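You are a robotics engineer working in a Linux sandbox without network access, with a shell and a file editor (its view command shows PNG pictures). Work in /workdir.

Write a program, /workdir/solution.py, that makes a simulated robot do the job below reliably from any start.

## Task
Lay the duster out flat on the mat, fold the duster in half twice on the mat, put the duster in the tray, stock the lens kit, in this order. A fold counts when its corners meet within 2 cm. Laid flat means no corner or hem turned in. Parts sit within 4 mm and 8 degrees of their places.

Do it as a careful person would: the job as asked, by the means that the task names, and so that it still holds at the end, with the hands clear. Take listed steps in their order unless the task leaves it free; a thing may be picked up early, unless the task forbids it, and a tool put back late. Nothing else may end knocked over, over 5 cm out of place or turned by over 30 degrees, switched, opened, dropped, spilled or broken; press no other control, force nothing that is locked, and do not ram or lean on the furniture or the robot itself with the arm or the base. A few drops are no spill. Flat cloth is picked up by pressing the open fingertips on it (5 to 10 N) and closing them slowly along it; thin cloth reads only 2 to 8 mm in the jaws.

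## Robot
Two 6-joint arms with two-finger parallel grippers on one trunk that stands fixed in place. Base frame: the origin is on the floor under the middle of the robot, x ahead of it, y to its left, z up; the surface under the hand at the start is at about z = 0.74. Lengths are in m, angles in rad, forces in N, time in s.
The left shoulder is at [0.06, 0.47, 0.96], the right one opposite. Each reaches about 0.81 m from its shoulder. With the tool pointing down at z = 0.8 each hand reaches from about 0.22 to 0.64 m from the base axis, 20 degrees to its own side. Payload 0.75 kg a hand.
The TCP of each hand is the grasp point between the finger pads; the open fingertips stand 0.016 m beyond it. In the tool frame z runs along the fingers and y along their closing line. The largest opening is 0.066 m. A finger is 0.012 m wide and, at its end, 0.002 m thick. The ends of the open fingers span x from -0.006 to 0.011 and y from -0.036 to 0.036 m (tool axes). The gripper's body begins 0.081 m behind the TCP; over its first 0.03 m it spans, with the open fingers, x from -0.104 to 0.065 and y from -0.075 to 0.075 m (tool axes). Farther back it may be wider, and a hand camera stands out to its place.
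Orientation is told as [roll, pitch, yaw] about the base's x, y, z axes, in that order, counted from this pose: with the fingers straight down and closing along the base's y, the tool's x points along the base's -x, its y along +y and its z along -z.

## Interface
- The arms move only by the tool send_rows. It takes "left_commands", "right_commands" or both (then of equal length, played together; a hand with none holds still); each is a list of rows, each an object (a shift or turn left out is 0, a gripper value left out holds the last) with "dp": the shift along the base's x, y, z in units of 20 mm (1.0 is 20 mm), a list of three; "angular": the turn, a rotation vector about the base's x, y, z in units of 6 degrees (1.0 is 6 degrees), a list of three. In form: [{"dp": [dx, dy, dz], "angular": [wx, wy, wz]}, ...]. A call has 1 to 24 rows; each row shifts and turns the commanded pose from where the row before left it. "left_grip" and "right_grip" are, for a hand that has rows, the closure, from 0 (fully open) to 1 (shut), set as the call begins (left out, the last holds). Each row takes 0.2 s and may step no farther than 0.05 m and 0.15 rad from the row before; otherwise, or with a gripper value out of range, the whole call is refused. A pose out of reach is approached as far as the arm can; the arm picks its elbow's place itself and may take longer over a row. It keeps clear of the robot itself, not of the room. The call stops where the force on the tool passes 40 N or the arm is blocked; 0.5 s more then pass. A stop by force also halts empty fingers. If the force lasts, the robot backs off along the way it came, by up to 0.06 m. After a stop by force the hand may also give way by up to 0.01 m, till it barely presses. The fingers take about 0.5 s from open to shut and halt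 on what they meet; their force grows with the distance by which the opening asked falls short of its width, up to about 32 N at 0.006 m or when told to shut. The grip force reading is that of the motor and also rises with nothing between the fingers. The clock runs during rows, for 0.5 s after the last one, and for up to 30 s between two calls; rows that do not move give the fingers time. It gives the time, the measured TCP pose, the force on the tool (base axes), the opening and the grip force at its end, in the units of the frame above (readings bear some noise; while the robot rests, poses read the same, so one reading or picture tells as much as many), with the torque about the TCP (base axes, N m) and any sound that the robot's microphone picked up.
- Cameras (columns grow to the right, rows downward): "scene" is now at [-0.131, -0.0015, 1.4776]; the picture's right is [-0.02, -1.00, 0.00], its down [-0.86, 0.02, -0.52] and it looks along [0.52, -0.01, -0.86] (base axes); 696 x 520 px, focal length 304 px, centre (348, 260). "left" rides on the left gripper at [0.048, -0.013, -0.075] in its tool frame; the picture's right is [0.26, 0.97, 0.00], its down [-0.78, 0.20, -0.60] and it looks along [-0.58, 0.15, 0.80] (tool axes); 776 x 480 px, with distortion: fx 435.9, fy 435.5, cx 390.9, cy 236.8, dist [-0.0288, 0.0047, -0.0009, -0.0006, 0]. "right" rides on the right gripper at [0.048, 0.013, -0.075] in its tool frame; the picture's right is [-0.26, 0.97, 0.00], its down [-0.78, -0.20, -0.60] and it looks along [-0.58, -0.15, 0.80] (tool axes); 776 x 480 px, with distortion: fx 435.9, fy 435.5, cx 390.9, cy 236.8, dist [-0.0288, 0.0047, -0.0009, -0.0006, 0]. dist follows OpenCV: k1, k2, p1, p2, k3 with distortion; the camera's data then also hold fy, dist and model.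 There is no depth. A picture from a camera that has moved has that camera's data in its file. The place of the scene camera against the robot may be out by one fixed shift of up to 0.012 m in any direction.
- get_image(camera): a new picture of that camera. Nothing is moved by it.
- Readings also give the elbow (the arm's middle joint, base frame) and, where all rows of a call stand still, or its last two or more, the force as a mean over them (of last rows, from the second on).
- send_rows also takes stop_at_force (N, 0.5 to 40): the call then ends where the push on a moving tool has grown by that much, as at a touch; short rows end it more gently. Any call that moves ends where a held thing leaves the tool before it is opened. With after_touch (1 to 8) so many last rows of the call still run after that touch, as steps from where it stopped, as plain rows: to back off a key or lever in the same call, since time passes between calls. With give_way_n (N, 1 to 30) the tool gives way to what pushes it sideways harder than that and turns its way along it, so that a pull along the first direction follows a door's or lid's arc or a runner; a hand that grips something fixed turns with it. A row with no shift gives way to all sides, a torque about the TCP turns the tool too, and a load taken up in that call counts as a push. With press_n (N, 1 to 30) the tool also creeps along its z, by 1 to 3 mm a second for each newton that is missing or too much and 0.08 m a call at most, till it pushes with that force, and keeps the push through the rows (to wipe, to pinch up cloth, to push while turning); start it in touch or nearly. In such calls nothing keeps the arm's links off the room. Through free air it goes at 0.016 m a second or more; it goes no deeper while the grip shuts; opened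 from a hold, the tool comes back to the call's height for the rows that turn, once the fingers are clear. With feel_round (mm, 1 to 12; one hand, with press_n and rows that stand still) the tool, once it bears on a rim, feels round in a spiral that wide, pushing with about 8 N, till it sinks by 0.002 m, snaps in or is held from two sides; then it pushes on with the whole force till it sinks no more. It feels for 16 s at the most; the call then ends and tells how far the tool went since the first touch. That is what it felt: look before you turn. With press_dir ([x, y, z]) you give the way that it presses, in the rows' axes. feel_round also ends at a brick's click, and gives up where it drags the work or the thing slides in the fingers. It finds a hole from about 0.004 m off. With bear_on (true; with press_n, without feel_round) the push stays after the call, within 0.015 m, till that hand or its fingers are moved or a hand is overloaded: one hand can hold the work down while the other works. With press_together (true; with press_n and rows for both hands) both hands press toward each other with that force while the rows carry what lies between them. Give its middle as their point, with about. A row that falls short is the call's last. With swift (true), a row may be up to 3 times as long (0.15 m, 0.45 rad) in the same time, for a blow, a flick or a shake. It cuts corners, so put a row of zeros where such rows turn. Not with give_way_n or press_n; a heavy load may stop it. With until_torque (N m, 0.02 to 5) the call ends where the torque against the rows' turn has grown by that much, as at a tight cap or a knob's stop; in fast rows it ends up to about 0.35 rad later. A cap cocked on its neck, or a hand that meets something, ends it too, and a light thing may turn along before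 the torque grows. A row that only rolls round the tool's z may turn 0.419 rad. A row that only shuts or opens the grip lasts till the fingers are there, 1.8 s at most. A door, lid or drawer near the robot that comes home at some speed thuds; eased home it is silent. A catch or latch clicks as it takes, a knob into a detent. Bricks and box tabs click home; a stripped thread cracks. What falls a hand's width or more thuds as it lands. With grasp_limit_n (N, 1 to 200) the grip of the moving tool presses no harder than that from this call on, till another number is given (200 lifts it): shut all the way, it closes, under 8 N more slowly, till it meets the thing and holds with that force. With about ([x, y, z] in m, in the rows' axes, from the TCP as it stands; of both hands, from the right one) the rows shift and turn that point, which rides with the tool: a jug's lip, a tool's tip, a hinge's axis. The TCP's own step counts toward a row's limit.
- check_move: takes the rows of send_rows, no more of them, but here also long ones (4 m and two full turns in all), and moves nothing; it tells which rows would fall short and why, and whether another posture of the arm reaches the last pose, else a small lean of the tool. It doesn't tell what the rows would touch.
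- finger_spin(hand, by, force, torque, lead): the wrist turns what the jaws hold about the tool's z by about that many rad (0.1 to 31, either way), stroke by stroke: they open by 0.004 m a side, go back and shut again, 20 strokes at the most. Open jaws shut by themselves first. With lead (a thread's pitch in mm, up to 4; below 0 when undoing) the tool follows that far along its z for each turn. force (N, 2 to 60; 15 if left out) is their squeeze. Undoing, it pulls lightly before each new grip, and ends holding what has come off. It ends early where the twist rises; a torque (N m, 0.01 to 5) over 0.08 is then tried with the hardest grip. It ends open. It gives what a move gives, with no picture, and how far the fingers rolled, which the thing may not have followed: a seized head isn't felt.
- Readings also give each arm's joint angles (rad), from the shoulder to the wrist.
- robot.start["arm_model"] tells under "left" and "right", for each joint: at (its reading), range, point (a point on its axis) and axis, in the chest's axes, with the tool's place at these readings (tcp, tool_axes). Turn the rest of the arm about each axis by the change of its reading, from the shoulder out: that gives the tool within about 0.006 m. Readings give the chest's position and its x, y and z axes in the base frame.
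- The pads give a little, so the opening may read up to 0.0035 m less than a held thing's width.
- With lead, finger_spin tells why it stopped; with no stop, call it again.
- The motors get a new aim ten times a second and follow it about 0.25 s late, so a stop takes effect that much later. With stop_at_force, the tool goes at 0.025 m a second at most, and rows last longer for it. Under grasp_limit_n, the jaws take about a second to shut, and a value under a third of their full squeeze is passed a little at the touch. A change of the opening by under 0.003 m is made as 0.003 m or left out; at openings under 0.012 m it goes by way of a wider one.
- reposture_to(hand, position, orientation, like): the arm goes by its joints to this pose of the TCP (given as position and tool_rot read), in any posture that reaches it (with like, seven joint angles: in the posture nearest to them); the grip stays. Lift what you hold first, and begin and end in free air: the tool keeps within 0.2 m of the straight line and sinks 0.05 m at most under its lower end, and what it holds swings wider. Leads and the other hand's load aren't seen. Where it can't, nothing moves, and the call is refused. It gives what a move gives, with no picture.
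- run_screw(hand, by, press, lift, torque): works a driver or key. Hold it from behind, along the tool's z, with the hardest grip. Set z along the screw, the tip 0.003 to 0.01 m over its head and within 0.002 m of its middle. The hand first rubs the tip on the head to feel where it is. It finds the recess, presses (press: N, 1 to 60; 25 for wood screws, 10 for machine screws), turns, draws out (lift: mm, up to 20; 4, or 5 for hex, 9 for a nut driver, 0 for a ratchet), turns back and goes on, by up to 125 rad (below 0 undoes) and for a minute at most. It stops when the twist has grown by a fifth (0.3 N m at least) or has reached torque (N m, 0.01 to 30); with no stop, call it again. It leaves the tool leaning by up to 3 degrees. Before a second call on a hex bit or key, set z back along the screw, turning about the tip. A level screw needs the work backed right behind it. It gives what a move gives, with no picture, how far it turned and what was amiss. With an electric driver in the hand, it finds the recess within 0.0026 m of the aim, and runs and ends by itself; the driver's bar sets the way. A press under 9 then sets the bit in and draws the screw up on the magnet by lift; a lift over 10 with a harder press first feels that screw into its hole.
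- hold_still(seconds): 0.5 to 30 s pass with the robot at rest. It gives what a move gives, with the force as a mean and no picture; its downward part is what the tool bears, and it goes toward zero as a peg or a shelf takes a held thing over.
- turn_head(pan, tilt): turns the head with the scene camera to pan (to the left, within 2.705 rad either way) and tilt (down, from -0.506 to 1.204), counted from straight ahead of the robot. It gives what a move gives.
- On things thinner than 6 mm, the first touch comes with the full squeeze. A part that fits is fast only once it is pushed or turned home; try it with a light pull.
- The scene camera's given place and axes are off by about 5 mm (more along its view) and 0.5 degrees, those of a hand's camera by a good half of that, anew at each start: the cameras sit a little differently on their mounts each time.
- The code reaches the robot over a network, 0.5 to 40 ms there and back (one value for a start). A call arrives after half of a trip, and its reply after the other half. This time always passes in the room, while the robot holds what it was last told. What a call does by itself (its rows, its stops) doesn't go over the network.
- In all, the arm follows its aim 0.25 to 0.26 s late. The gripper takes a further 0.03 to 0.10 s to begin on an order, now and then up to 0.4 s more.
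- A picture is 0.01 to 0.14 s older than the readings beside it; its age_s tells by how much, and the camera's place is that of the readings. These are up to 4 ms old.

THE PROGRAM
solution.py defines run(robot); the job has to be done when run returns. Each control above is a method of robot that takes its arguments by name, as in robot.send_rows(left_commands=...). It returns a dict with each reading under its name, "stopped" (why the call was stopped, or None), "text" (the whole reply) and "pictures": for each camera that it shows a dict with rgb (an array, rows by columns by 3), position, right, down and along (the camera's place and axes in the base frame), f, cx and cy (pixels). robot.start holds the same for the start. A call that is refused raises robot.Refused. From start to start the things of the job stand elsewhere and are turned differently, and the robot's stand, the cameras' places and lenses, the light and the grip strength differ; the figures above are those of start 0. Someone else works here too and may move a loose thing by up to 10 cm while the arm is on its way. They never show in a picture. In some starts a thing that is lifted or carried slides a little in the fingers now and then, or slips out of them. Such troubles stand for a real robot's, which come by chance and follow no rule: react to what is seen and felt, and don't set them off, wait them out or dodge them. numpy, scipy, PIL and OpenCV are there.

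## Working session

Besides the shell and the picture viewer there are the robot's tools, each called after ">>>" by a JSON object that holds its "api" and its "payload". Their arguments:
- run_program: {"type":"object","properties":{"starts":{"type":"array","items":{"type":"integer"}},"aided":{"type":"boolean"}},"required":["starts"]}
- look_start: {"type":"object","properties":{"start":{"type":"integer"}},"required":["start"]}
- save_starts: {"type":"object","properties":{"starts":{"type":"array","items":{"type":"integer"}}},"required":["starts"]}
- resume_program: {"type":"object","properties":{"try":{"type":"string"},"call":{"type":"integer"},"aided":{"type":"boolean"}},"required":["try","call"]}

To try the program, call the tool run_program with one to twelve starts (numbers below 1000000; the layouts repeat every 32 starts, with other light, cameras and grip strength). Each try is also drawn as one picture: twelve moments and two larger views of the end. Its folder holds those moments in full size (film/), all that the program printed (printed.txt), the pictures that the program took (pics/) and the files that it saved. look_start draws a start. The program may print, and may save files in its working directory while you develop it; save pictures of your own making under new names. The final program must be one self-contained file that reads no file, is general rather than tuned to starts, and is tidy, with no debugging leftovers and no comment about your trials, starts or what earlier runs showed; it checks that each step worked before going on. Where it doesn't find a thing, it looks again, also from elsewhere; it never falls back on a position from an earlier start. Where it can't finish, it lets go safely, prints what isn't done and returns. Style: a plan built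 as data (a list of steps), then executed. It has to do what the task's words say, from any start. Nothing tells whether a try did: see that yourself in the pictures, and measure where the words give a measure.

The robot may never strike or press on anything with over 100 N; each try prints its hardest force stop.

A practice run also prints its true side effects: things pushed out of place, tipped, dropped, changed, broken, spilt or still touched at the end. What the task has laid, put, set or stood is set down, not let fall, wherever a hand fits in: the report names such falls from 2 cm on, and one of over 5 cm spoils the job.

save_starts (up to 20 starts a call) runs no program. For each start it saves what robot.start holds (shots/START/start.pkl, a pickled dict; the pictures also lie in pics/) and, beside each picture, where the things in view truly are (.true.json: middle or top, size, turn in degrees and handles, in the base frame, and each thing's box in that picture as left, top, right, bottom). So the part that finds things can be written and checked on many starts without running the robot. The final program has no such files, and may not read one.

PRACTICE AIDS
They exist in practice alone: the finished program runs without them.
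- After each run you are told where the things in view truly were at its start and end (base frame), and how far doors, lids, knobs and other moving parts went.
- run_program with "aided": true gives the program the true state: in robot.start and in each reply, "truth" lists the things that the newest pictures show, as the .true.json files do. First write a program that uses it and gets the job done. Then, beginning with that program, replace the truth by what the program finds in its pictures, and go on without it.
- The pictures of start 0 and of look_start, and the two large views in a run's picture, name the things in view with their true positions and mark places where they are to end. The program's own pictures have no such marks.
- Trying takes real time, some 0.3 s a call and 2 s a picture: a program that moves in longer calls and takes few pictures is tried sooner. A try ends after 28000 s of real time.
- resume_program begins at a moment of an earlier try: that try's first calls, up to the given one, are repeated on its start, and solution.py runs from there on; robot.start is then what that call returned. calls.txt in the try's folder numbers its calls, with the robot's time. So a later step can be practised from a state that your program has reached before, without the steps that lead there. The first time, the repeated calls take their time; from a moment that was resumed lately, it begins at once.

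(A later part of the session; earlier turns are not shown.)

```bash
cd /workdir; cat src/50*
```

```text
# ---------------------------------------------------------------- spreading the duster

DIAGONAL = 0.355


def duster_outline(rig, mat, note=""):
    """The duster's outline on the table, as the scene camera sees it."""
    view = rig.look("scene")
    chart = view.from_above(mat, 0.33, 0.0015, TABLE + 0.002)
    mask = largest(opened(duster_mask(chart.rgb), 3))
    if mask.sum() < 500:
        raise Failed("the duster is not in sight")
    outline = outline_of(chart, mask)
    vp(view, chart, f"{note} A={area_of(outline):.4f}", [tip.point for tip in tips_of(outline)])  #D
    return outline


def area_of(outline):
    return cv2.contourArea(outline.astype(np.float32))


def hanging_cloth(rig, camera, top):
    """A view, and the pixels in it of the cloth that hangs below top."""
    view = rig.look(camera)
    mask = yellower_than_walls(view.rgb)
    if camera == "scene":
        mask &= ~(yellower_than_walls(rig.backdrop) & (cv2.absdiff(view.rgb, rig.backdrop).max(2) < 30))
        frame = view.project([top + [0, y, z] for y, z in [(-0.27, 0.02), (0.27, 0.02), (0.27, -0.52), (-0.27, -0.52)]])
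        mask &= cv2.fillConvexPoly(np.zeros(mask.shape), frame.round().astype(np.int32), 1) > 0
    return view, pixels_of(largest(opened(mask, 3)))


def upright(view, pixels, point, axis):
    """The places of pixels in the upright plane through a point that is square to the base's x (0) or y (1)."""
    rays = view.rays(pixels)
    return view.position + rays * (point[axis] - view.position[axis]) / rays[:, [axis]]


def hanging_shape(rig):
    """How far the duster hangs below the hands, and the area that it spans."""
    top = (rig.tips("left") + rig.tips("right")) / 2
    view, pixels = hanging_cloth(rig, "scene", top)
    if len(pixels) < 50:
        return SIDE, 0.0
    points = upright(view, pixels, top, 0)
    area = area_of(cv2.convexHull(points[:, 1:].astype(np.float32)))
    save("s", view.rgb[0:360, 170:530], [view.project(c) - [170, 0] for c in own()], f"D={top[2] - points[:, 2].min():.3f} A={area:.3f} {[off_corner(rig.tips(h)) for h in HANDS]}"); log("HANG", top, own() - top, span(rig), [(rig.width(h), rig.state[h + "_grip_force"]) for h in HANDS])  #D
    return np.clip(top[2] - points[:, 2].min(), 0.15, 0.33), area


def hands_holding(rig):
    return [hand for hand in HANDS if holding(rig, hand)]


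def near_edge(mat):
    return mat[0] - MAT_HALF[0] - 0.025


def in_the_open(mat, point):
    """Whether a place is clear of the tray and of the table's edge."""
    return point[1] > mat[1] - MAT_HALF[1] - 0.012 and point[0] > near_edge(mat) + 0.01


def take_an_end(rig, mat, outline):
    """Pinch any end of the duster, or else its middle, with the hand that gets there best."""
    options = [(tip.angle + Hold.across(tip).wrist(hand)[0] + 120 * rig.random.random(), hand, tip)
               for tip in tips_of(outline, bluntest=160) for hand in HANDS
               if in_the_open(mat, tip.point - [0.015, 0.03]) and Hold.across(tip).wrist(hand)]
    if options:
        _, hand, tip = min(options, key=lambda option: option[0])
        pinch(rig, {hand: Hold.across(tip)})
        return
    middle = max(grid_round(outline.mean(0), [0.06, 0.06], [0.01, 0.01]),
                 key=lambda p: cv2.pointPolygonTest(outline.astype(np.float32), p.tolist(), True))
    for hand in HANDS:
        wrist = wrist_for(hand, middle, bearing(hand, middle), 20)
        if wrist:
            close_on(rig, {hand: middle}, {hand: wrist[1:]}, PINCH_OPENING)
            return
    raise Failed("the duster is out of reach")


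def dangle(rig, mat, hand, roll):
    """Let the duster hang from one raised hand, leaving its jaws that far round from the top."""
    top = np.array([0.39, 0.08 if hand == "left" else np.clip(mat[1] - 0.2, -0.08, -0.04), 1.40])
    ahead, now = bearing(hand, top), rig.pose(hand)
    raised = tips_at(top, top[2], ahead - SIDE_OF[hand] * roll + 90 * (1 - rig.trail[hand]), 72, ahead)
    rig.move({hand: [np.r_[now[:2], max(now[2], 1.05), now[3:]], raised]})
    rig.stay([hand], rows=8)


def level_at(hand, point, back=0.0):
    """The pose with level fingers that point across the table, their tips that far short of a point."""
    yaw = -90 * SIDE_OF[hand]
    return np.r_[point - (back + FINGERTIP) * at(towards(yaw), 0), yaw, 90 * towards(yaw)]


def lowest_of(points):
    return points[points[:, 2] < points[:, 2].min() + 0.003].mean(0)


def lean_of(points, tip, above):
    """How far the middle of the hanging cloth lies beside its tip, that far above it."""
    band = points[(np.abs(points[:, 2] - tip[2] - above) < 0.003) & (norm(points - tip, axis=1) < above + 0.04)]
    return np.clip((band.min(0) + band.max(0)) / 2 - tip, -0.012, 0.012) * [1, 1, 0] if len(band) else np.zeros(3)


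def lowest_corner(rig, hand, top, above):
    """Where to take the cloth that hangs from top, that far above its lowest tip; None if it is not seen."""
    scene, frontal = hanging_cloth(rig, "scene", top)
    if len(frontal) < 100:
        return None
    tip, sights = lowest_of(upright(scene, frontal, top, 0)), []
    save("s", scene.rgb[0:360, 170:530], [scene.project(c) - [170, 0] for c in [tip, *own()[np.argsort(own()[:, 2])[:1]]]], f"D={top[2] - tip[2]:.3f} {[off_corner(top)]}")  #D
    for back, lower, aside in [(0.15, 0.05, 0.0), (0.09, 0.02, 0.03), (0.09, 0.02, -0.03)]:
        rig.move({hand: level_at(hand, at(tip + [aside, 0, 0], max(tip[2] - lower, 0.92)), back)}, grip={hand: FULL_OPENING})
        view, pixels = hanging_cloth(rig, hand, top)
        if len(pixels) < 200:
            save("a", view.rgb, text="none")  #D
            return None
        tip = lowest_of(upright(view, pixels, tip, 1))
        save("a", view.rgb, [view.project(tip), view.project(own()[own()[:, 2].argmin()])] if len(own()) else [], f"{hand[0]} {off_corner(tip)}")  #D
        sights.append((view.position, unit(tip - view.position)))
        tip[1] = lowest_of(upright(scene, frontal, tip, 0))[1]
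    (one, from_one), (two, from_two) = sights[1:]
    ranges, gap = np.linalg.lstsq(np.c_[from_one, -from_two], two - one, rcond=None)[:2]
    crossing = two + ranges[1] * from_two
    log("TIP", "scene", (own()[own()[:, 2].argmin()] - tip) * 1000, "hand", (own()[own()[:, 2].argmin()] - crossing) * 1000, np.sqrt(gap.sum()) * 1000, norm(frontal - scene.project(crossing), axis=1).min())  #D
    if gap.sum() < 0.005 ** 2 and norm(frontal - scene.project(crossing), axis=1).min() < 5 and norm(crossing - tip) < 0.07:
        tip = crossing
    sideways = upright(view, pixels, tip, 1)
    tip = lowest_of(sideways)
    return tip + above * UP + lean_of(sideways, tip, above) + lean_of(upright(scene, frontal, tip, 0), tip, above)


def take_lowest_corner(rig, mat, holder):
    """Dangle the duster and take its lowest tip, which is a corner, with the other hand. True if both hold it."""
    taker = HANDS[holder == "left"]
    rig.trail[taker] = 1
    for roll, above in [(90, 0.02), (125, 0.025), (70, 0.03), (150, 0.035)]:
        dangle(rig, mat, holder, roll)
        if not holding(rig, holder):
            break
        spot = lowest_corner(rig, taker, rig.tips(holder), above)
        if spot is not None:
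            rig.settle({taker: level_at(taker, spot, 0.05)}, 0.004)
            rig.move({taker: level_at(taker, spot, -0.014)}, step=0.015)
            rig.settle({taker: level_at(taker, spot, -0.014)}, 0.004)
            rig.stay([taker], grip={taker: 0}, grasp_limit_n=200)
            rig.stay([taker], rows=2)
            hp(rig, taker, "air"); log("AIR", taker, rig.width(taker), rig.state[taker + "_grip_force"], off_corner(rig.tips(taker)), (own()[off_corner(rig.tips(taker))[0]] - rig.tips(taker)) if len(own()) else None, span(rig))  #D
            if holding(rig, taker) and (rig.width(taker) > 0.001 or not holding(rig, holder)):
                return holding(rig, holder)
            rig.stay([taker], grip={taker: FULL_OPENING})
            rig.move({taker: level_at(taker, spot, 0.2)})
    return False


def hand_over(rig, mat, holder):
    """Pass the duster on by its lowest corner, unless the hands then hold it by a whole diagonal."""
    if not take_lowest_corner(rig, mat, holder):
        if hands_holding(rig) == [holder]:
            rig.park([HANDS[holder == "left"]])
            put_down(rig, mat, holder)
    elif span(rig) < DIAGONAL:
        hold_abreast(rig, mat, 0.9 * span(rig))
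        rig.stay([holder], grip={holder: FULL_OPENING})
        rig.shift({holder: np.array([0, 0.06 * SIDE_OF[holder], 0.04])})


def put_down(rig, mat, hand):
    """Lower the duster from one hand onto the middle of the mat."""
    place = np.array([mat[0] - 0.08, min(mat[1], 0.12) if hand == "right" else mat[1]])
    yaw = bearing(hand, place)
    rig.move({hand: [tips_at(place + [0.04, 0], 1.2, yaw, 30), tips_at(place, TABLE + 0.04, yaw, 15)]})
    let_go(rig, [hand], FULL_OPENING)


def abreast(rig, y, width, x, z, tilt, lean=None):
    """Poses for the hands on a line across the table, the right one at y."""
    places = {"left": (x, y + width), "right": (x, y)}
    return {hand: tips_at(p, z, -87 * SIDE_OF[hand] * rig.trail[hand], tilt, bearing(hand, p) if lean is None else lean)
            for hand, p in places.items()}


def hold_abreast(rig, mat, width):
    hung = abreast(rig, min(mat[1] - 0.14, 0.06), width, mat[0] - 0.04, 1.17, 35)
    lift = np.r_[max(0, 0.88 - min(rig.pose(hand)[2] for hand in HANDS)) * UP, 0, 0, 0]
    rig.move({hand: [rig.pose(hand) + lift, hung[hand]] for hand in HANDS})
    rig.move(hung)


def right_reach(y, distance):
    """How far ahead a place at y is when it has that distance from the right shoulder."""
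    return SHOULDER["right"][0] + np.sqrt(distance ** 2 - (y - SHOULDER["right"][1]) ** 2)


def lay(rig, y, width, depth, touch, ending):
    """Let the hanging cloth touch down at x = touch, and trail it towards the robot through the last stations.

    True if both hands still hold it.
    """
    touch = min(touch, right_reach(y, 0.755))
    log("LAY", width, depth, y, touch)  #D
    stations = [(touch, TABLE + depth + 0.04, 35), (touch - 0.06, TABLE + depth - 0.03, 35), *ending]
    for part in (stations[:1], stations[1:]):
        poses = [abreast(rig, y, width, *station) for station in part]
        rig.move({hand: [pose[hand] for pose in poses] for hand in HANDS}, step=0.025)
        if len(hands_holding(rig)) < 2:
            return False
    return True


def take_next_corner(rig, mat, width, depth):
    """Lay down the triangle that hangs from a diagonal, and take its apex with the left hand."""
    y = np.clip(max(mat[1] - 0.15, 0.03), mat[1] - 0.18, mat[1] + 0.25 - width)
    near, rest = near_edge(mat) + 0.025, max(0.02, depth - 0.24)
    if not lay(rig, y, width, depth, near + min(depth, 0.24) + 0.08,
               [(near + 0.03, TABLE + rest + 0.03, 25), (near, TABLE + rest, 25)]):
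        return
    set_down(rig, ["left"])
    rig.park(["left"])
    held, options = rig.tips("right")[:2], []
    for tip in tips_of(duster_outline(rig, mat, "laid")):
        hem = tip.point - held
        if hem[0] > 0.08 and norm(hem) > 0.22 and Hold.across(tip).wrist("left"):
            options.append((max(0, abs(norm(hem) - SIDE + 0.015) - 0.015) * 1000
                            + 0.5 * abs(tip.angle - 90) + 0.5 * heading(hem), tip))
    log("NEXT", [(cost, tip.point, norm(tip.point - held), tip.angle, off_corner(tip.point)) for cost, tip in options])  #D
    if options:
        pinch(rig, {"left": Hold.across(min(options, key=lambda option: option[0])[1])})
    else:
        set_down(rig, ["right"])


def right_hem(mat):
    """The y at which the spread duster's right hem is clear of the tray and yet in reach."""
    return np.clip(-0.03, mat[1] - 0.188, mat[1] - 0.165)


def lay_over_edge(rig, mat, width, depth):
    """Trail the hanging cloth out till its held hem is past the table's edge, where it unfurls when let go."""
    edge = near_edge(mat)
    if not lay(rig, right_hem(mat) + 0.037, width, depth, edge + 0.40,
               [(edge + 0.03, TABLE + 0.08, 10), (edge - 0.035, TABLE + 0.06, 20, 180), (edge - 0.035, TABLE + 0.016, 30, 180)]):
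        return
    rig.look("scene"); log("OVER", own())  #D
    rig.stay(HANDS, grip=dict.fromkeys(HANDS, 0.03))
    rig.shift({hand: np.array([0.04, 0, 0.08]) for hand in HANDS})


def hem_holds(mat, outline):
    """Holds at both ends of the cleanest hem that the hands can reach, in pleats that run along it; or None."""
    tips = [tip for tip in tips_of(outline, bluntest=135) if in_the_open(mat, tip.point)]
    options = []
    for left, right in permutations(tips, 2):
        hem = left.point - right.point
        outward = towards(heading(hem) - 90)
        outward *= np.sign((left.point - outline.mean(0)) @ outward)
        beyond = (outline - left.point) @ outward
        if 0.22 < norm(hem) < 0.335 and -20 < heading(hem) < 130 and beyond.max() < 0.04 and beyond.min() < -0.1:
            sag = norm(outline - (left.point + right.point) / 2, axis=1).min()
            cost = 1000 * abs(norm(hem) - SIDE) + 0.5 * (abs(left.angle - 90) + abs(right.angle - 90)) + 500 * (beyond.max() + sag)
            options.append((cost + 0.1 * abs(heading(hem) - 90), {
                hand: Hold(Tip(tip.point, unit(outward + SIDE_OF[hand] * unit(hem)), 90), heading(hem),
                           -0.005 * outward - 0.02 * SIDE_OF[hand] * unit(hem)) for hand, tip in zip(HANDS, (left, right))}))
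    log("HEMS", [(cost, [off_corner(hold.tip.point) for hold in holds.values()], [bool(hold.wrist(hand)) for hand, hold in holds.items()]) for cost, holds in options])  #D
    return next((holds for cost, holds in sorted(options, key=lambda option: option[0])
                 if cost < 120 and all(hold.wrist(hand) for hand, hold in holds.items())), None)


def far_corners(outline):
    """The left and the right end of a far hem that lies at its full length; or None."""
    options = []
    for left, right in permutations(tips_of(outline, bluntest=125), 2):
        hem = left.point - right.point
        ahead = towards(heading(hem) - 90)
        if abs(norm(hem) - SIDE) < 0.028 and ahead[0] > 0.7 and np.max((outline - left.point) @ ahead) < 0.02:
            options.append((abs(norm(hem) - SIDE), [left.point, right.point]))
    return np.array(min(options, key=lambda option: option[0])[1]) if options else None


def lies_square(mat, outline):
    """Whether the cloth has its full width all the way from its far hem to the table's edge."""
    corners = far_corners(outline)
    if corners is None:
        return False
    along = unit(corners[0] - corners[1])
    on_table = outline[outline[:, 0] > near_edge(mat) + 0.015]
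    across, behind = ((on_table - corners[1]) @ np.c_[along, towards(heading(along) + 90)]).T
    lengths = np.array([behind[np.abs(across - side) < 0.015].max(initial=0.01) for side in (0, norm(corners[0] - corners[1]))])
    ends = corners[::-1] + lengths[:, None] * towards(heading(along) + 90)
    fill = area_of(on_table) / (lengths.mean() * SIDE)
    log("SQUARE", norm(corners[0] - corners[1]), lengths, ends, fill)  #D
    return fill > 0.95 and all(end[0] < near_edge(mat) + 0.03 or length > SIDE - 0.012 for end, length in zip(ends, lengths))


def draw_onto_mat(rig, mat):
    """Pull the duster onto the mat by its far corners: by both as far as the right hand reaches, then by turns."""
    far = mat[0] - MAT_HALF[0] + SIDE + 0.008
    goals = np.array([[far, right_hem(mat) + SIDE], [far, right_hem(mat)]])
    for _ in range(12):
        rig.park()
        corners = far_corners(duster_outline(rig, mat, "draw"))
        log("DRAW", corners is not None and goals - corners)  #D
        if corners is None or np.max(goals[:, 0] - corners[:, 0]) < 0.018:
            return
        along, lags = unit(corners[0] - corners[1]), goals - corners
        starts = corners + 0.015 * (towards(heading(along) + 90) - np.outer([1, -1], along))
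        share = share_in_reach("right", starts[1], lags[1])
        if share * lags[:, 0].min() > 0.025:
            strokes = {hand: (start, start + share * lag) for hand, start, lag in zip(HANDS, starts, lags)}
        else:
            last = np.argmax(lags[:, 0])
            outward = 1 - 2 * last
            shift = np.array([min(lags[last, 0], np.ptp(lags[:, 0]) + 0.025), outward * np.clip(outward * lags[last, 1], 0.002, 0.01)])
            share, hand = max((share_in_reach(hand, starts[last], shift), hand) for hand in HANDS)
            if share * shift[0] < 0.012:
                return
            strokes = {hand: (starts[last], starts[last] + share * shift)}
        log("STROKES", strokes)  #D
        rig.rise(strokes, 0.82)
        drag(rig, strokes)


@dataclass
class Sheet:
    """The four-sided figure that an outline follows; corners run far left, far right, near right, near left."""
    corners: np.ndarray
    gaps: np.ndarray
    waviness: float

    @classmethod
    def of(cls, outline):
        box = cv2.boxPoints(cv2.minAreaRect(outline.astype(np.float32))).astype(float)
        box = box[np.argsort(-wrap(heading((box - box.mean(0)).T) + 90))]
        corners = np.roll(box, -np.argmax(box @ [1, 1]), 0)
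        for tolerance in (0.015, 0.005):
            lines = []
            for start, end in zip(corners, np.roll(corners, -1, 0)):
                along = unit(end - start)
                s, d = ((outline - start) @ np.c_[along, along[::-1] * [-1, 1]]).T
                near = (np.abs(d) < tolerance) & (s > 0.012) & (s < norm(end - start) - 0.012)
                slope, offset = np.polyfit(s[near], d[near], 1) if near.sum() > 15 else (0, 0)
                normal = along[::-1] * [-1, 1] - slope * along
                lines.append(np.r_[normal, normal @ start + offset])
            lines = np.array(lines)
            corners = np.array([np.linalg.solve(lines[[i - 1, i], :2], lines[[i - 1, i], 2]) for i in range(4)])
        return cls(corners, np.array([norm(outline - corner, axis=1).min() for corner in corners]),
                   np.abs(outline @ lines[:, :2].T - lines[:, 2]).min(1).max())

    @property
    def sides(self):
        return norm(np.roll(self.corners, -1, 0) - self.corners, axis=1)


def sheet_seen(rig, mat, note=""):
    rig.park()
    sheet = Sheet.of(duster_outline(rig, mat, note))
    log("SHEET", note, sheet.corners, sheet.sides, sheet.gaps, sheet.waviness, [off_corner(c) for c in sheet.corners])  #D
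    return sheet


def has_shape(sheet, mat, width, depth, leeway):
    """Whether the sheet is a plain rectangle of that size on the mat."""
    return (np.all(np.abs(sheet.sides - [width, depth] * 2) < leeway) and max(sheet.gaps.max(), sheet.waviness) < 0.016
            and np.all(np.abs(sheet.corners - mat) < MAT_HALF + 0.021))


def lies_flat(rig, mat):
    return has_shape(sheet_seen(rig, mat, "flat?"), mat, SIDE, SIDE, 0.014)


def work_in_the_air(rig, mat):
    """Open out the duster between both hands, and go on as its shape allows."""
    diagonal = span(rig) > DIAGONAL
    width = span(rig) + 0.008
    hold_abreast(rig, mat, width)
    if not diagonal:
        stretch(rig, 0.275)
        width = max(width, span(rig) + 0.008)
    depth, area = hanging_shape(rig)
    if len(hands_holding(rig)) < 2:
        return
    if diagonal:
        take_next_corner(rig, mat, width, depth)
    elif area > 0.066 and depth > 0.25:
        lay_over_edge(rig, mat, width, depth)
    else:
        let_go(rig, [HANDS[rig.random.integers(2)]], FULL_OPENING)


def duster_found(rig, mat):
    """The outline of the duster on the table; if it is not there, it may cling to a shut hand."""
    for hand in HANDS:
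        try:
            return duster_outline(rig, mat, "free")
        except Failed:
            put_down(rig, mat, hand)
            rig.park()
    return duster_outline(rig, mat)


def spread(rig, mat):
    """Pass the duster from corner to corner till it hangs open, trail it out, and draw it onto the mat."""
    retakes, drawn = 0, False
    for _ in range(70):
        hands = hands_holding(rig)
        log("ROUND", rig.state["time"], _calls[0], hands, retakes)  #D
        idle = [hand for hand in HANDS if hand not in hands]
        if hands and idle and rig.width(idle[0]) < 0.01:
            rig.stay(idle, grip={idle[0]: FULL_OPENING})
        rig.park(idle)
        if len(hands) == 2:
            work_in_the_air(rig, mat)
            drawn = False
        elif hands:
            hand_over(rig, mat, hands[0])
            retakes = 0
        else:
            outline = duster_found(rig, mat)
            if not drawn and lies_square(mat, outline):
                draw_onto_mat(rig, mat)
                drawn = True
                if lies_flat(rig, mat):
                    return
            elif area_of(outline) > 0.03 and retakes < 3 and (holds := hem_holds(mat, outline)):
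                pinch(rig, holds)
                retakes += 1
            else:
                take_an_end(rig, mat, outline)
    raise Failed("the duster would not lie flat")
```

```bash
cd /workdir; cat src/80* src/85* src/90*; cat dev/f3.py; cat dev/l.sh; cat dev/w15.py
```

```text
# ---------------------------------------------------------------- stocking the lens kit

RIGHT = ["right"]
OVER_PARTS, CARRYING = 0.89, 0.925
OUT_OF_SIGHT = (0.22, -0.52, 1.05, -10, 12, 0)
LOOKOUTS = [(0.25, -0.30, 0.98, 10, 12, 2), (0.42, -0.42, 0.96, 40, 10, 8), (0.40, -0.12, 0.96, -25, 10, -4)]
SEARCH = [np.zeros(2)] * 2 + [0.002 * towards(angle) for angle in (225, 135, 315, 45)]


def gripper_shape(opening):
    """Points on the fingers, the camera and the body, in the tool's frame."""
    fingers = [(x * (0.009 + 0.2 * back), side * (opening / 2 + y * (0.003 + 0.38 * back)), FINGERTIP - back)
               for back in np.linspace(0, 0.097, 12) for side in (-1, 1) for x in (-1, 0, 1) for y in (0, 0.5, 1)]
    camera = [(0.068, y, -0.062) for y in np.linspace(-0.04, 0.04, 7)]
    body = [(x, y, -0.081) for x in np.linspace(-0.104, 0.065, 12) for y in np.linspace(-0.075, 0.075, 11)]
    return np.array(fingers + camera + body)


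def clearance(pose, shape, others):
    """The least gap between the gripper and the standing parts, given as (part, foot)."""
    points = pose[:3] + shape @ tool_axes(*pose[3:]).T
    return min([np.maximum(norm(points[:, :2] - foot[:2], axis=1) - part.radius, points[:, 2] - foot[2] - part.height).min()
                for part, foot in others], default=np.inf)


def upright_grip(point, yaw, tilt):
    return np.r_[point, yaw, tilt * towards(yaw)]


def plan_grip(part, foot, hole, others):
    """The poses in which to take a part and to set it into its hole, with the same tilt."""
    def best_pose(point, tilt, opening):
        options, shape = [], gripper_shape(opening)
        for off in range(-70, 71, 10):
            pose = upright_grip(point, bearing("right", point) + off, tilt)
            if all(reachable("right", pose + np.r_[lift * UP, 0, 0, 0]) for lift in (0, 0.11)):
                options.append((0.15 * abs(off) + 3000 * max(0, 0.014 - clearance(pose, shape, others)), pose))
        return min(options, key=lambda option: option[0], default=(np.inf, None))

    options = []
    for tilt in range(10, 51, 4):
        for grip in part.grips:
            one, take = best_pose(foot + grip * UP, tilt, opening_for(part))
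            other, put = best_pose(at(hole, HOLE_FLOOR + grip), tilt, 2 * part.radius + 0.012)
            options.append((one + other + 0.4 * abs(tilt - 22) + 100 * grip, take, put))
    cost, take, put = min(options, key=lambda option: option[0])
    log("GRIP", part.name, cost, take, put, take is not None and (clearance(take, gripper_shape(opening_for(part)), others), clearance(put, gripper_shape(2 * part.radius + 0.012), others)))  #D
    if cost == np.inf:
        raise Failed(f"the {part.name} is out of reach")
    return take, put


def opening_for(part):
    return min(FULL_OPENING, 2 * part.radius + 0.026)


def raised(pose, z):
    return np.r_[pose[:2], z, pose[3:]]


def hop(rig, pose, over=OVER_PARTS, **options):
    """Take the right hand straight up, over the standing parts and straight down to a pose."""
    here = rig.pose("right")
    rig.move({"right": [raised(here, max(here[2], over)), raised(pose, max(pose[2], over)), pose]}, **options)


def look_at(rig, point, wrist, standing, opening):
    """A view of a point below the fingertips, from as near as the standing parts allow."""
    for distance in np.arange(0.145, 0.4, 0.015):
        pose = np.r_[point - tool_axes(*wrist) @ ([0.048, 0.013, -0.075] + distance * np.array([-0.3, -0.07, 0.95])), wrist]
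        if clearance(pose, gripper_shape(opening), standing) > 0.02:
            break
    hop(rig, pose, grip={"right": opening})
    rig.stay(RIGHT)
    return rig.look("right")


def take_stock(rig, mat, doubtful, again):
    """The rack's place and the parts' feet; again adds views from the hand to that of the head."""
    views = []
    for pose in LOOKOUTS[:3 * again]:
        hop(rig, np.array(pose), grip={"right": FULL_OPENING})
        views.append(rig.look("right"))
    hop(rig, np.array(OUT_OF_SIGHT), CARRYING)
    views.insert(0, rig.look("scene"))
    save("s", views[0].rgb[150:400, 380:660], scale=2)  #D
    for view in views:
        rack = find_rack(view, mat)
        if rack is not None:
            return rack, find_parts(views, rack, doubtful)
    return None, {}


def held_part(rig, part, grip):
    """A view, and in it the foot and axis of the held part, which were last at grip in the tool's frame."""
    view, (p, axes) = rig.look("right"), rig.tool("right")
    squeeze = min(1, (rig.width("right") + 0.0013) / (2 * part.radius))
    foot, axis, quality = part_in(view, part, p + axes @ grip[0], axes @ grip[1], IN_HAND, squeeze)
    if quality < 0.47:
        foot, axis, quality = max((part_in(view, part, p + axes @ grip[0] + drop * UP, axes @ grip[1], 2.5 * IN_HAND, squeeze)
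                                   for drop in (-0.014, -0.007, 0, 0.007)), key=lambda found: found[2])
    kp(view, part, foot, axis, f"held q{quality:.2f}")  #D
    return view, foot, axis


IN_HAND = np.array([0.002, 0.002, 0.002, 0.025, 0.025])
ON_TABLE = np.array([0.005, 0.005, 0.003, 0.008, 0.008])


def has_part(rig, part):
    return -0.011 < rig.width("right") - 2 * part.radius < 0.003 and rig.state["right_grip_force"] > 2


def take_part(rig, part, foot, pose):
    """Grip a standing part and lift it. Returns its foot and axis in the tool's frame, or None."""
    grip = pose[:3] - foot
    hop(rig, pose + np.r_[0.003 * UP, 0, 0, 0], step=0.025, grip={"right": opening_for(part)})
    for _ in range(3):
        view = rig.look("right")
        foot, axis, quality = part_in(view, part, foot, UP, ON_TABLE)
        kp(view, part, foot, axis, f"at q{quality:.2f} {((foot + grip - rig.pose('right')[:3]) * 1000).round()}")  #D
        if quality < 0.33:
            return None
        if norm(foot + grip - rig.pose("right")[:3]) < 0.004:
            break
        rig.settle({"right": np.r_[foot + grip, pose[3:]]}, 0.0025)
    rig.stay(RIGHT, grip={"right": 0}, grasp_limit_n=part.squeeze)
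    if not has_part(rig, part):
        rig.stay(RIGHT, grip={"right": opening_for(part)})
        return None
    p, axes = rig.tool("right")
    return (foot - p) @ axes * [1, 0, 1], axis @ axes * [1, 0, 1]


def sight_hole(rig, part, grip, rack):
    """The held part's grip and the rack's place, brought up to date by the hand's camera as far as it shows them."""
    view, foot, axis = held_part(rig, part, grip)
    p, axes = rig.tool("right")
    places = grid_round(rack, [0.015, 0.015, 0, 3], [0.0025, 0.0025, 1, 1.5])
    near, wide = (rack_in(view, guess, np.array([0.002, 0.002, 0.0012, 0.8]))
                  for guess in (rack, places[np.argmax(rack_match(view)(places, 0.002))]))
    seen, quality = wide if wide[1] > near[1] + 0.015 else near
    log("SEAT", part.name, (hole_of(part, seen) - foot) * 1000, np.degrees(axis[:2]), near[1], wide[1], true_gap(part))  #D
    return ((foot - p) @ axes, axis @ axes), seen if quality > 0.125 else rack


def seat_part(rig, part, grip, rack, wrist):
    """Carry the held part to its hole and push it home, steering by the hand's camera. Returns its grip and if it is in."""
    hover = 0.011
    pose = np.r_[hole_of(part, rack) + 0.018 * UP - tool_axes(*wrist) @ grip[0], wrist]
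    hop(rig, pose, CARRYING, step=0.03)
    aims = [-0.0008 * towards(bearing("right", pose)) + offset for offset in SEARCH]
    steered, lowered = 0, 0
    while aims and has_part(rig, part):
        grip, rack = sight_hole(rig, part, grip, rack)
        p, axes = rig.tool("right")
        gap = hole_of(part, rack) - p - axes @ grip[0]
        fix = gap + at(aims[0], hover)
        upright = np.cross(axes @ grip[1], UP)
        if gap[2] > 0.015:
            return grip, True
        if gap[2] > 0.002 and norm(gap[:2]) < 0.005 and lowered < 4:
            rig.shift({"right": (gap[2] - 0.02) * UP}, step=0.005)
            rig.stay(RIGHT, rows=4, **PRESS)
            lowered += 1
        elif gap[2] > -0.0015 and (lowered or norm(fix[:2]) > 0.002) or lowered > 2:
            rig.shift({"right": (gap[2] + 0.027) * UP}, step=0.015)
            aims, steered, lowered = (aims[1:], 0, 0) if lowered or steered > 6 else (aims, steered + 1, 0)
        elif not lowered and steered < 7 and gap[2] <= -0.0015 and (
                norm(fix[:2]) > 0.0009 + 0.0002 * steered or fix[2] < -0.007 or norm(upright) > 0.045):
            upright *= norm(upright) > 0.035
            rig.swoop({"right": np.r_[upright, fix * [1, 1, 0.7] - np.cross(upright, axes @ grip[0])]}, 0.012)
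            steered += 1
        else:
            rig.shift({"right": (gap[2] - 0.009) * UP}, step=0.005)
            lowered += 1
    return grip, False


def let_go_of(rig, part):
    rig.stay(RIGHT, grip={"right": 2 * part.radius + 0.012})
    rig.move({"right": raised(rig.pose("right"), OVER_PARTS)}, step=0.02)


def stand_on_table(rig, part, grip, foot, wrist):
    axes = tool_axes(*wrist)
    upright = np.cross(axes @ grip[1], UP)
    hop(rig, np.r_[foot + 0.012 * UP - turn(upright) @ axes @ grip[0], wrist], CARRYING, step=0.02)
    rig.send({"right": [(np.zeros(3), upright / 3)] * 3})
    rig.stay(RIGHT, rows=8, **PRESS)
    let_go_of(rig, part)


def rack_from_near(rig, part, rack, wrist, standing):
    """The rack's place as seen from above a part's hole, or None."""
    view = look_at(rig, hole_of(part, rack), wrist, standing, 2 * part.radius + 0.012)
    places = grid_round(rack, [0.024, 0.024, 0, 4], [0.003, 0.003, 1, 2])
    rack, quality = rack_in(view, places[np.argmax(rack_match(view)(places, 0.003))], np.array([0.002, 0.002, 0.003, 1]))
    kr(view, rack, f"rack q{quality:.2f}")  #D
    return rack if quality > 0.2 else None


def part_from_near(rig, part, foot, wrist, standing):
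    """The foot of a part as seen from above where it was taken to stand, or None."""
    view = look_at(rig, foot + 0.03 * UP, wrist, standing, FULL_OPENING)
    places = grid_round(foot, [0.04, 0.04, 0], [0.003, 0.003, 1])
    match = colour_match(view, part, places)
    seen, axis, quality = part_in(view, part, places[np.argmax(match)], UP, ON_TABLE)
    kp(view, part, seen, axis, f"see q{quality:.2f} m{match.max():.2f} {((seen - foot) * 1000).round()}")  #D
    return seen if quality > 0.3 else None


def stock(rig, mat, part):
    """Take a part from the table and stand it in its hole in the rack."""
    doubtful = []
    for attempt in range(6):
        rack, feet = take_stock(rig, mat, doubtful, attempt > 2)
        if rack is None:
            continue
        foot = feet[part.name]
        if norm(foot - at(hole_of(part, rack), HOLE_FLOOR)) < 0.012:
            return
        standing = [(other, feet[other.name]) for other in KIT]
        take, put = plan_grip(part, foot, hole_of(part, rack), [other for other in standing if other[0] is not part])
        near_rack = rack_from_near(rig, part, rack, put[3:], standing)
        if near_rack is None:
            continue
        near_foot = part_from_near(rig, part, foot, take[3:], standing)
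        if near_foot is None:
            doubtful = doubtful[-1:] + [(part.name, foot)]
            continue
        grip = take_part(rig, part, near_foot, take + np.r_[near_foot - foot, 0, 0, 0])
        moved = 0
        for _ in range(3 * (grip is not None)):
            grip, seated = seat_part(rig, part, grip, near_rack + moved, put[3:])
            if seated:
                return let_go_of(rig, part)
            if not has_part(rig, part):
                break
            now = take_stock(rig, mat, [], False)[0]
            moved = 0 if now is None else now - rack
        if grip is not None and has_part(rig, part):
            stand_on_table(rig, part, grip, near_foot, take[3:])
    raise Failed(f"the {part.name} is not in its hole")


def is_stocked(rig, mat, part):
    rack, feet = take_stock(rig, mat, [], False)
    return rack is not None and norm(feet[part.name] - at(hole_of(part, rack), HOLE_FLOOR)) < 0.012


# ---------------------------------------------------------------- putting the duster in the tray

BAY, BAY_HALF = np.array([-0.140, 0.0]), 0.103
INTO_BAY = [(-0.08, 0.04, 0.805, 95), (-0.04, -0.008, 0.80, 120), (0.02, -0.036, 0.79, 135), (0.061, -0.053, 0.757, 135)]


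def rack_seen(rig, mat):
    for again in (False, True):
        rack = take_stock(rig, mat, [], again)[0]
        if rack is not None:
            return rack
    raise Failed("the tray was not found")


def put_in_tray(rig, mat):
    """Draw the folded duster over the tray's rim by the corner where its creases meet, which binds all layers."""
    rack = rack_seen(rig, mat)
    sheet = sheet_seen(rig, mat, "twice")
    inward = unit(sheet.corners[0] - sheet.corners[2])
    reach = wrist_for("right", sheet.corners[2] + 0.025 * inward, heading(inward), 0)
    if reach is None:
        raise Failed("the duster is out of reach")
    wrists = {"right": reach[1:]}
    for depth in (0.016, 0.02, 0.024):
        corner = corner_in(look_closely(rig, {"right": sheet.corners[2]}, wrists)["right"], sheet.corners[2], -inward)
        touch_down(rig, {"right": corner + depth * inward}, wrists, 0.04, {"right": (0.004, 0.004)})
        if not shut_on(rig, RIGHT):
            break
    require_hold(rig, RIGHT)
    log("TAKEN", gaps())  #D
    start = rig.tips("right")[:2]
    poses = [tips_at(start - 0.007 * inward, 0.785, *reach[1:]), tips_at(start - [0.02, 0.05], 0.80, reach[1] + 20)]
    poses += [tips_at(placed(BAY + [[x, y]], rack)[0, 0], z, rack[3] + yaw) for x, y, z, yaw in INTO_BAY]
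    rig.move({"right": poses}, step=0.015)
    rig.move({"right": poses[-1]})
    let_go(rig, RIGHT, 0.02)


def lies_in_tray(rig, mat):
    rack = rack_seen(rig, mat)
    middle = placed(BAY[None], rack)[0, 0, :2]
    outline = duster_outline(rig, middle, "in tray?")
    offsets = (outline - middle) @ np.c_[towards(rack[3]), towards(rack[3] + 90)]
    log("INTRAY", np.abs(offsets).max(0), area_of(outline), gaps())  #D
    return np.abs(offsets).max() < BAY_HALF + 0.02 and 0.018 < area_of(outline) < 0.031


# ---------------------------------------------------------------- the job

@dataclass
class Step:
    """A step of the job; check tells whether it has worked, and begun is the step to go back to if it is spoilt."""
    name: str
    act: callable
    check: callable
    begun: int


def make_plan():
    plan = [Step("lay the duster out flat", spread, lies_flat, 0),
            Step("fold the duster once", fold_once, lies_doubled, 0),
            Step("fold the duster again", fold_twice, lies_quartered, 0),
            Step("put the duster in the tray", put_in_tray, lies_in_tray, 0)]
    for part in KIT:
        plan.append(Step(f"stock the {part.name}", partial(stock, part=part), partial(is_stocked, part=part), len(plan)))
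    return plan


def succeeds(rig, action, mat):
    try:
        return action(rig, mat) not in (False,)
    except (Failed, rig.robot.Refused) as trouble:
        print(trouble)
        log("TROUBLE", _calls[0], str(trouble)[:300])  #D
        return False


def execute(rig, mat, plan):
    """Work through the plan; returns the steps that are not done."""
    index, setbacks = 0, 0
    while index < len(plan) and setbacks < 6:
        step = plan[index]
        log("STEP", step.name, rig.state["time"], _calls[0])  #D
        if succeeds(rig, step.act, mat) and succeeds(rig, step.check, mat):
            log("DONE", step.name, rig.state["time"], _calls[0], gaps())  #D
            if index + 1 == STOP_AFTER: return []  #D
            if index + 1 == CYCLE: index = -1  #D
            index += 1
            continue
        log("FAILED", step.name, rig.state["time"], _calls[0], gaps())  #D
        setbacks += 1
        if setbacks > SETBACKS: return plan[index:]  #D
        if index > step.begun and (hands_holding(rig) or not succeeds(rig, plan[index - 1].check, mat)):
            index = step.begun
    return plan[index:]


def run(robot):
    rig = Rig(robot)
    mat = survey(rig)
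    log("CAL", mat.tolist(), {k: v.round(5).tolist() for k, v in rig.errors.items()}); pickle.dump((mat, rig.errors), open("cal.pkl", "wb"))  #D
    for step in execute(rig, mat, make_plan()):
        print("not done:", step.name)
import sys,glob,re,ast,numpy as np
def lists(l):
    m=re.search(r'\[\[[-\d\., \[\]]+?\]\]',l)
    c=np.array(ast.literal_eval(m.group(0))) if m else None
    return c if c is not None and c.shape==(4,3) else None
def mm(v): return '('+','.join(str(int(round(x*1000))) for x in v)+')'
verbose=len(sys.argv)>2
for d in sorted(glob.glob(f'/workdir/runs/{sys.argv[1]}_start*')):
    out=[d.split('start')[1]]; step=''; ids=None
    for l in open(d+'/log.txt'):
        w=l.split(); c=lists(l) if '[[' in l and l.startswith(('SLACK','R ','BARE','SHUT','HUNG','DOWN')) else None
        if l.startswith('STEP'): step=l
        if l.startswith('DONE lay'): out.append(f'\n flat@{re.findall(r" (\d+) ",l)[0]}')
        if l.startswith('SLACK'):
            o=np.argsort(c[:,0]); T=sorted(o[:2],key=lambda i:-c[i,1]); B=sorted(o[2:],key=lambda i:-c[i,1]); ids=[T[0],B[0],B[1],T[1]]  # Tfar Bfar Bnear Tnear
        if c is not None and ids: Tf,Bf,Bn,Tn=c[ids]
        if c is not None and ids and (l.startswith('R FOLD1') or l.startswith('R EVEN') or l.startswith('BARE')):
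            tag='F1' if 'FOLD1' in l else f'e{w[2]}:{float(w[3])*1000:.0f}' if 'EVEN' in l else f'bare:{float(w[3])*1000:.0f}'
            t=mm((Tf-Bf)[:2])+mm((Tn-Bn)[:2]); out.append(tag+(t if t!=locals().get('last') else '')); last=t
        if 'again' in step and ids:
            if l.startswith('BARE'): c0=c[ids]
            if l.startswith('SHUT'): out.append(f'{w[2][0]}w{float(w[3])*1000:.1f}/{w[4]}'); shut=c[ids]-c0
            if l.startswith('HUNG') and verbose and c is not None: out.append('\n     shut '+' '.join(mm(v[:2]) for v in shut)+'  hung '+' '.join(mm(v-Bn) for v in (Tf,Bf,Tn)))
            if l.startswith('DOWN') and verbose and c is not None: out.append('down '+' '.join(mm((v-Bn)[:2]) for v in (Tf,Bf,Tn)))
            if l.startswith('R end') or l.startswith('R TIDY'): out.append(f'\n     {w[1]} Tf'+mm(Tf-[*Bn[:2],0.741])+' Bf'+mm(Bf-[*Bn[:2],0.741])+' Tn'+mm((Tn-Bn)[:2])+' max %d'%(np.linalg.norm(c[:,None,:2]-c[:,:2],axis=2).max()*1000))
        if l.startswith('TROUBLE'): out.append('!'+' '.join(w[1:7]))
        if l.startswith('FAILED'): out.append('FAILED:'+w[4])
    print(*out)
#!/bin/bash
cd /workdir; date; d=$(ls -d runs/*_start${2:-3} | tail -1); echo $d; grep -E "^(R |BARE|SLID|LIFTED|TOUCH|SHUT|HUNG|DOWN|Trace|.*Error|.*Failed|.*Refused)" $d/log.txt | cut -c1-260 | head -50; n=$(basename $d | cut -c1-3); python3 dev/m.py ${n}_${2:-3} 5 384 ${1:-c,h,s}
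MAXCALLS[0]=220
def run(robot):
    rig,mat=resumed(robot); rig.look('scene'); log('R C0',own())
    fold_twice(rig,mat)
```

```bash
cd /workdir; cat dev/p1.py; for d in runs/08[6-9]* runs/09[0-6]*; do n=$(grep -c '^R w0' $d/log.txt); [ "$n" -gt 0 ] && { echo $d; grep '^R w0' $d/log.txt | cut -c1-220 | head -20; }; done | head -70
```

```text
MAXCALLS[0]=400
def trial(rig,x,y,w,tilt,limit,force,yaw=90):
    h='left'; P=dict(PRESS,press_n=force)
    rig.look('scene'); c=own(); L=c[np.argsort(-c[:,1])[:2]]; mid=L.mean(0)
    touch_down(rig,{h:mid[:2]+[x+0.002,0.002-y]},{h:(yaw,tilt)},w,(0.004,0.002))
    if force!=7: rig.stay([h],rows=3,**P)
    rig.look('scene'); c0=own(); idx=np.argsort(-c0[:,1])[:2]; idx=idx[np.argsort(-c0[idx,0])]; t0=rig.tips(h); r0=roll_of(rig,h); lop=lopsided(rig,h); tt=rig.state['time']
    rig.stay([h],grip={h:w-0.026},grasp_limit_n=limit,**P); tt=rig.state['time']-tt
    hp(rig,h,f'w{w} t{tilt} l{limit} f{force}'); rig.look('scene'); d=((own()-c0)[idx]*1000).round().astype(int)
    log('R',f'w{w} t{tilt} l{limit} f{force} off {(t0[0]-c0[idx,0].mean())*1000:.0f} roll {r0:.1f}>{roll_of(rig,h):.1f} lop {lop:.1f} z {t0[2]:.4f} dt {tt:.1f} drift {((rig.tips(h)-t0)*1000).round(1).tolist()} far {d[0].tolist()} near {d[1].tolist()} top {TRUTH["duster"]["top_z"]} w {rig.width(h)}')
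    rig.stay([h],grip={h:w+0.006},grasp_limit_n=200,rows=2,**P)
    rig.shift({h:0.03*UP}); rig.look('scene'); log('R    back',((own()-c0)[idx]*1000).round().astype(int).tolist())
def run(robot):
    rig,mat=resumed(robot); rig.look('scene'); log('R C0',own())
    rig.move({'left':tips_at((0.44,0.23),0.83,90,10)})
    for w,tilt,limit,force in [(0.044,10,30,7),(0.044,10,4,7),(0.044,0,30,7),(0.044,0,4,7),(0.044,10,30,16),(0.044,10,4,3),(0.056,10,30,7),(0.056,10,4,7),(0.056,0,4,7),(0.036,10,4,7),(0.044,25,4,7)]:
        trial(rig,0,0.011,w,tilt,limit,force)
runs/089_start3
R w0.044 t10 l30 f7 off 2 roll -0.0>-0.6 lop -0.8 z 0.7448 dt 1.8 drift [2.8, -0.1, -0.0] far [-7, 2, 0] near [12, 5, 0] top 0.753 w 0.0174
R w0.044 t10 l4 f7 off 2 roll -0.0>-0.6 lop -1.0 z 0.7449 dt 1.5 drift [4.7, -0.0, -0.2] far [0, -1, 0] near [0, 1, 0] top 0.752 w 0.0285
R w0.044 t0 l30 f7 off 3 roll -0.2>-0.5 lop -0.8 z 0.7437 dt 1.8 drift [3.0, -0.4, -0.2] far [-2, 2, 0] near [5, 1, 0] top 0.755 w 0.0173
R w0.044 t0 l4 f7 off 2 roll -0.0>-0.7 lop -1.0 z 0.7437 dt 1.8 drift [3.9, -0.2, -0.4] far [0, 0, 0] near [0, 0, 0] top 0.752 w 0.0282
R w0.044 t10 l30 f16 off 2 roll -0.1>-0.6 lop -0.5 z 0.7447 dt 1.3 drift [2.7, -0.8, 0.2] far [0, 0, 0] near [8, 3, 0] top 0.756 w 0.0154
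R w0.044 t10 l4 f3 off 1 roll 0.1>-0.5 lop -1.1 z 0.7450 dt 5.5 drift [3.1, 0.4, -0.1] far [1, -1, 0] near [0, 0, 0] top 0.756 w 0.0184
R w0.056 t10 l30 f7 off 2 roll -0.0>-0.6 lop -0.7 z 0.7450 dt 1.8 drift [4.1, -0.3, -0.2] far [0, 0, 0] near [0, 0, 0] top 0.756 w 0.0299
R w0.056 t10 l4 f7 off 4 roll -0.5>-0.7 lop -0.6 z 0.7448 dt 0.9 drift [0.4, 0.1, -0.0] far [0, 0, 0] near [0, 0, 0] top 0.753 w 0.0512
R w0.056 t0 l4 f7 off 1 roll -0.0>-0.6 lop -0.9 z 0.7435 dt 2.1 drift [5.1, -0.4, -0.2] far [0, 0, 0] near [0, 0, 0] top 0.753 w 0.0369
R w0.036 t10 l4 f7 off 3 roll -0.3>-0.6 lop -0.6 z 0.7448 dt 1.0 drift [1.7, 0.2, 0.1] far [0, 0, 0] near [0, 0, 0] top 0.758 w 0.0286
R w0.044 t25 l4 f7 off 1 roll 0.2>-0.3 lop -1.1 z 0.7470 dt 1.4 drift [3.2, 0.1, -0.1] far [0, 0, 0] near [0, 0, 0] top 0.755 w 0.0337
```

```bash
cd /workdir; python3 dev/f3.py 097 v | cut -c1-330; cat dev/f4.py; cat dev/f5.py
```

```text
3 
 flat@222 F1(2,2)(4,4) e0:2 e1:0 bare:0 bare:24(-2,3)(18,8) !310 the duster's edge is not FAILED:again bare:23(-2,3)(17,7) lw0.0/14.7 rw2.3/33.6 lw2.1/32.8 
     shut (-23,-2) (-32,2) (27,10) (23,3)  hung (16,-5,13) (7,0,30) (-10,-17,10) down (0,-8) (-16,0) (-9,-4) 
     end Tf(1,-9,3) Bf(-15,1,9) Tn(-9,-4) max 18
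35 
 flat@141 F1(7,-4)(-3,38) e0:0 e1:0 FAILED:once 
 flat@299 F1(-28,49)(-19,1) !354 the duster's edge is not FAILED:once
37 
 flat@147 F1(6,-2)(5,2) e0:2 e1:0 bare:0 bare:19(1,-2)(14,3) lw2.2/10.3 rw2.5/4.5 
     shut (-14,-6) (-13,0) (19,3) (18,0)  hung (1,-14,0) (3,-11,-9) (-21,0,6) down (5,-17) (8,-10) (-4,-15) 
     end Tf(3,-17,7) Bf(7,-10,9) Tn(-5,-15) max 17 
 flat@438 F1(3,-1)(4,1) e0:4 e1:0 bare:0 bare:24(-3,-1)(15,2) lw2.2/10.4 rw2.0/6.6 
     shut (-9,-1) (-15,3) (20,5) (14,1)  hung (36,-16,-2) (23,-6,-6) (4,-16,0) down (16,-20) (14,-12) (8,-33) 
     end Tf(16,-20,6) Bf(14,-12,5) Tn(8,-33) max 33 FAILED:again
39 
 flat@159 F1(-9,4)(1,-4) e0:0 e1:5 bare:0 bare:27(-12,4)(10,-2) lw1.6/32.1 rw2.0/31.7 
     shut (-8,-7) (-16,4) (19,-13) (13,-14)  hung (16,11,5) (13,17,1) (-32,5,8) down (-1,8) (0,21) (-5,4) 
     end Tf(-3,8,19) Bf(-1,19,6) Tn(-5,4) max 19 
 flat@416 F1(-13,6)(0,-19) e0:0 e1:20 e0:0(-13,6)(1,2) e1:0 bare:0 bare:18(-15,1)(13,8) lw2.2/6.9 rw1.8/22.4 
     shut (-18,12) (-37,21) (21,0) (8,-4)  hung (41,-8,23) (6,29,21) (-40,-21,1) down (-11,-5) (-20,21) (-36,-1) 
     end Tf(-8,-4,12) Bf(-18,21,4) Tn(-36,-1) max 36 FAILED:again
40
42 
 flat@348 F1(8,20)(16,28) e0:0 e1:0 FAILED:once 
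 flat@500 F1(17,-6)(11,-1) e0:8 e1:2(15,5)(13,2)
43 
 flat@167 F1(-2,3)(-1,15) e0:0 e1:0 bare:0 bare:8(-6,-3)(9,22) bare:22(-13,-5)(18,24) lw2.6/3.5 rw4.4/2.7 
     shut (-19,-6) (-21,-1) (14,8) (10,0)  hung (13,16,39) (10,22,33) (-10,-25,20) down (-36,16) (-32,21) (-34,-26) 
     end Tf(-39,14,13) Bf(-30,18,3) Tn(-33,-24) max 42
44 
 flat@122 F1(-4,-1)(1,-2) e0:0 e1:3 bare:0 bare:23(-12,-4)(9,0) lw3.0/21.3 rw5.9/19.8 
     shut (-8,1) (-16,5) (19,-5) (12,-7)  hung (20,-9,9) (1,5,2) (-10,3,10) down (3,4) (5,15) (-6,2) 
     end Tf(2,-2,13) Bf(5,10,2) Tn(-7,3) max 13 
 flat@368 F1(-2,8)(0,-4) e0:0 e1:4 bare:0 bare:14(-6,4)(7,-1) lw3.3/7.9 rw2.2/26.3 
     shut (-9,-6) (-14,2) (18,-14) (12,-16)  hung (19,-1,8) (8,13,1) (-3,-1,5) down (-4,9) (-2,16) (-7,2) 
     end Tf(-3,10,11) Bf(-2,16,0) Tn(-7,2) max 16 FAILED:again
45 
 flat@161 F1(-4,12)(0,-2) e0:0 e1:3 bare:0 bare:11(-9,12)(7,-2) bare:17(-12,13)(10,-2) lw2.2/26.1 rw2.5/3.0 
     shut (-9,-2) (-12,5) (28,0) (21,-2)  hung (8,7,-2) (-2,1,-30) (-8,-16,-1) down (13,9) (29,2) (2,-10) 
     end Tf(13,9,0) Bf(29,2,0) Tn(2,-10) max 29 
 flat@407 F1(9,-33)(7,-14) e0:26 e1:7(6,6)(6,-12) e0:0 FAILED:once
47 
 flat@293 F1(14,-6)(19,11) e0:3 e1:0 FAILED:once
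48 
 flat@118 F1(-1,-3)(3,-1) e0:2 e1:1 bare:0 bare:27(-12,-3)(17,4) lw1.5/22.3 rw2.8/4.0 
     shut (-14,-2) (-15,2) (17,-12) (14,-16)  hung (50,7,16) (20,33,1) (-30,-21,14) down (-1,15) (3,36) (-27,-30) 
     end Tf(-4,18,11) Bf(3,35,2) Tn(-28,-30) max 72
6 
 flat@125 F1(4,-12)(10,11) e0:11 e1:0(2,11)(6,12) e0:0 bare:0 bare:17(2,-2)(20,18) lw2.0/11.7 rw2.0/33.0 
     shut (-39,-9) (-28,7) (23,-3) (22,-12)  hung (12,8,17) (4,32,16) (-32,-42,0) down (1,-9) (-18,35) (-20,-40) 
     end Tf(1,-9,4) Bf(-18,35,0) Tn(-20,-40) max 75 FAILED:again 
 flat@482 F1(-18,8)(-18,-30) e0:0 !538 the duster's edge is not FAILED:once
import sys,glob,re,ast,numpy as np
def lists(l):
    m=re.search(r'\[\[[-\d\., \[\]]+?\]\]',l)
    c=np.array(ast.literal_eval(m.group(0))) if m else None
    return c if c is not None and c.shape==(4,3) else None
def mm(v): return '('+','.join(str(int(round(x*1000))) for x in v)+')'
for d in sorted(glob.glob(f'/workdir/runs/{sys.argv[1]}_start*')):
    step=''; touch={}; out=[]
    for l in open(d+'/log.txt'):
        w=l.split(); c=lists(l) if '[[' in l and l.startswith(('SLACK','R ','BARE','SHUT','HUNG','DOWN')) else None
        if l.startswith('STEP'): step=l
        if 'once' not in step: continue
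        if l.startswith('SLACK'):
            o=np.argsort(c[:,0]); T=sorted(o[:2],key=lambda i:-c[i,1]); B=sorted(o[2:],key=lambda i:-c[i,1]); ids=[T[0],B[0],B[1],T[1]]; c0=c[ids]; out=[d.split('start')[1]]
        if l.startswith('TOUCH'):
            for h,a,b,f in ast.literal_eval('['+l[6:].replace('] [\'','],[\'')+']'): touch[h]=(a,b,f)
        if l.startswith('SHUT'): out.append(f'{w[2][0]} w{float(w[3])*1000:.1f} miss{touch[w[2]][0]} rot{touch[w[2]][1]} F{touch[w[2]][2]}'); shut=c[ids]-c0
        if l.startswith('HUNG'): Tf,Bf,Bn,Tn=c[ids]; out.append('\n    shut '+' '.join(mm(v[:2]) for v in shut)+' hung dz %d %d'%((Bf-Tf)[2]*1000,(Bn-Tn)[2]*1000))
        if l.startswith('DOWN'): Tf,Bf,Bn,Tn=c[ids]; out.append('down '+mm((Tf-Bf)[:2])+mm((Tn-Bn)[:2]))
        if l.startswith('R FOLD1'): Tf,Bf,Bn,Tn=c[ids]; out.append('end '+mm((Tf-Bf)[:2])+mm((Tn-Bn)[:2])); print(*out)
import sys,glob,re,ast,numpy as np,cv2
tiles=[]
for d in sorted(glob.glob(f'/workdir/runs/{sys.argv[1]}_start*')):
    step=''; tips={}
    for l in open(d+'/log.txt'):
        w=l.split()
        if l.startswith('STEP'): step=l
        if 'again' not in step: continue
        if l.startswith('WRIST'): wr=l.strip().split('] ')[1]
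        if l.startswith('SHUT'): tips[w[2]]=np.array(ast.literal_eval(re.search(r'\[[^\[\]]*\]',l).group(0)))
        if l.startswith('HUNG'): hung=l.split(']] ')[1].strip()
        if l.startswith('DOWN'): down=l.split(']] ')[1].strip()
        if ' hung ' in l: pic=w[1]
        if l.startswith('R end'):
            m=l.split('[[')[2].split(']')[0].split(',')[-1]
            print(d.split('start')[1],m,'pinch span %.0f'%(np.linalg.norm((tips['left']-tips['right'])[:2])*1000),'hung',hung,'down',down,wr)
            im=cv2.imread(f'{d}/{pic}.png'); h=im.shape[0]; im=cv2.resize(im[40:260,150:390],None,fx=1.6,fy=1.6,interpolation=cv2.INTER_CUBIC); cv2.putText(im,d.split('start')[1]+m,(2,14),0,0.6,(255,0,255),2); tiles.append(im)
n=4; tiles+=[np.zeros_like(tiles[0])]*(-len(tiles)%n)
cv2.imwrite('/workdir/pics/a.png',np.vstack([np.hstack(tiles[i:i+n]) for i in range(0,len(tiles),n)]))
```

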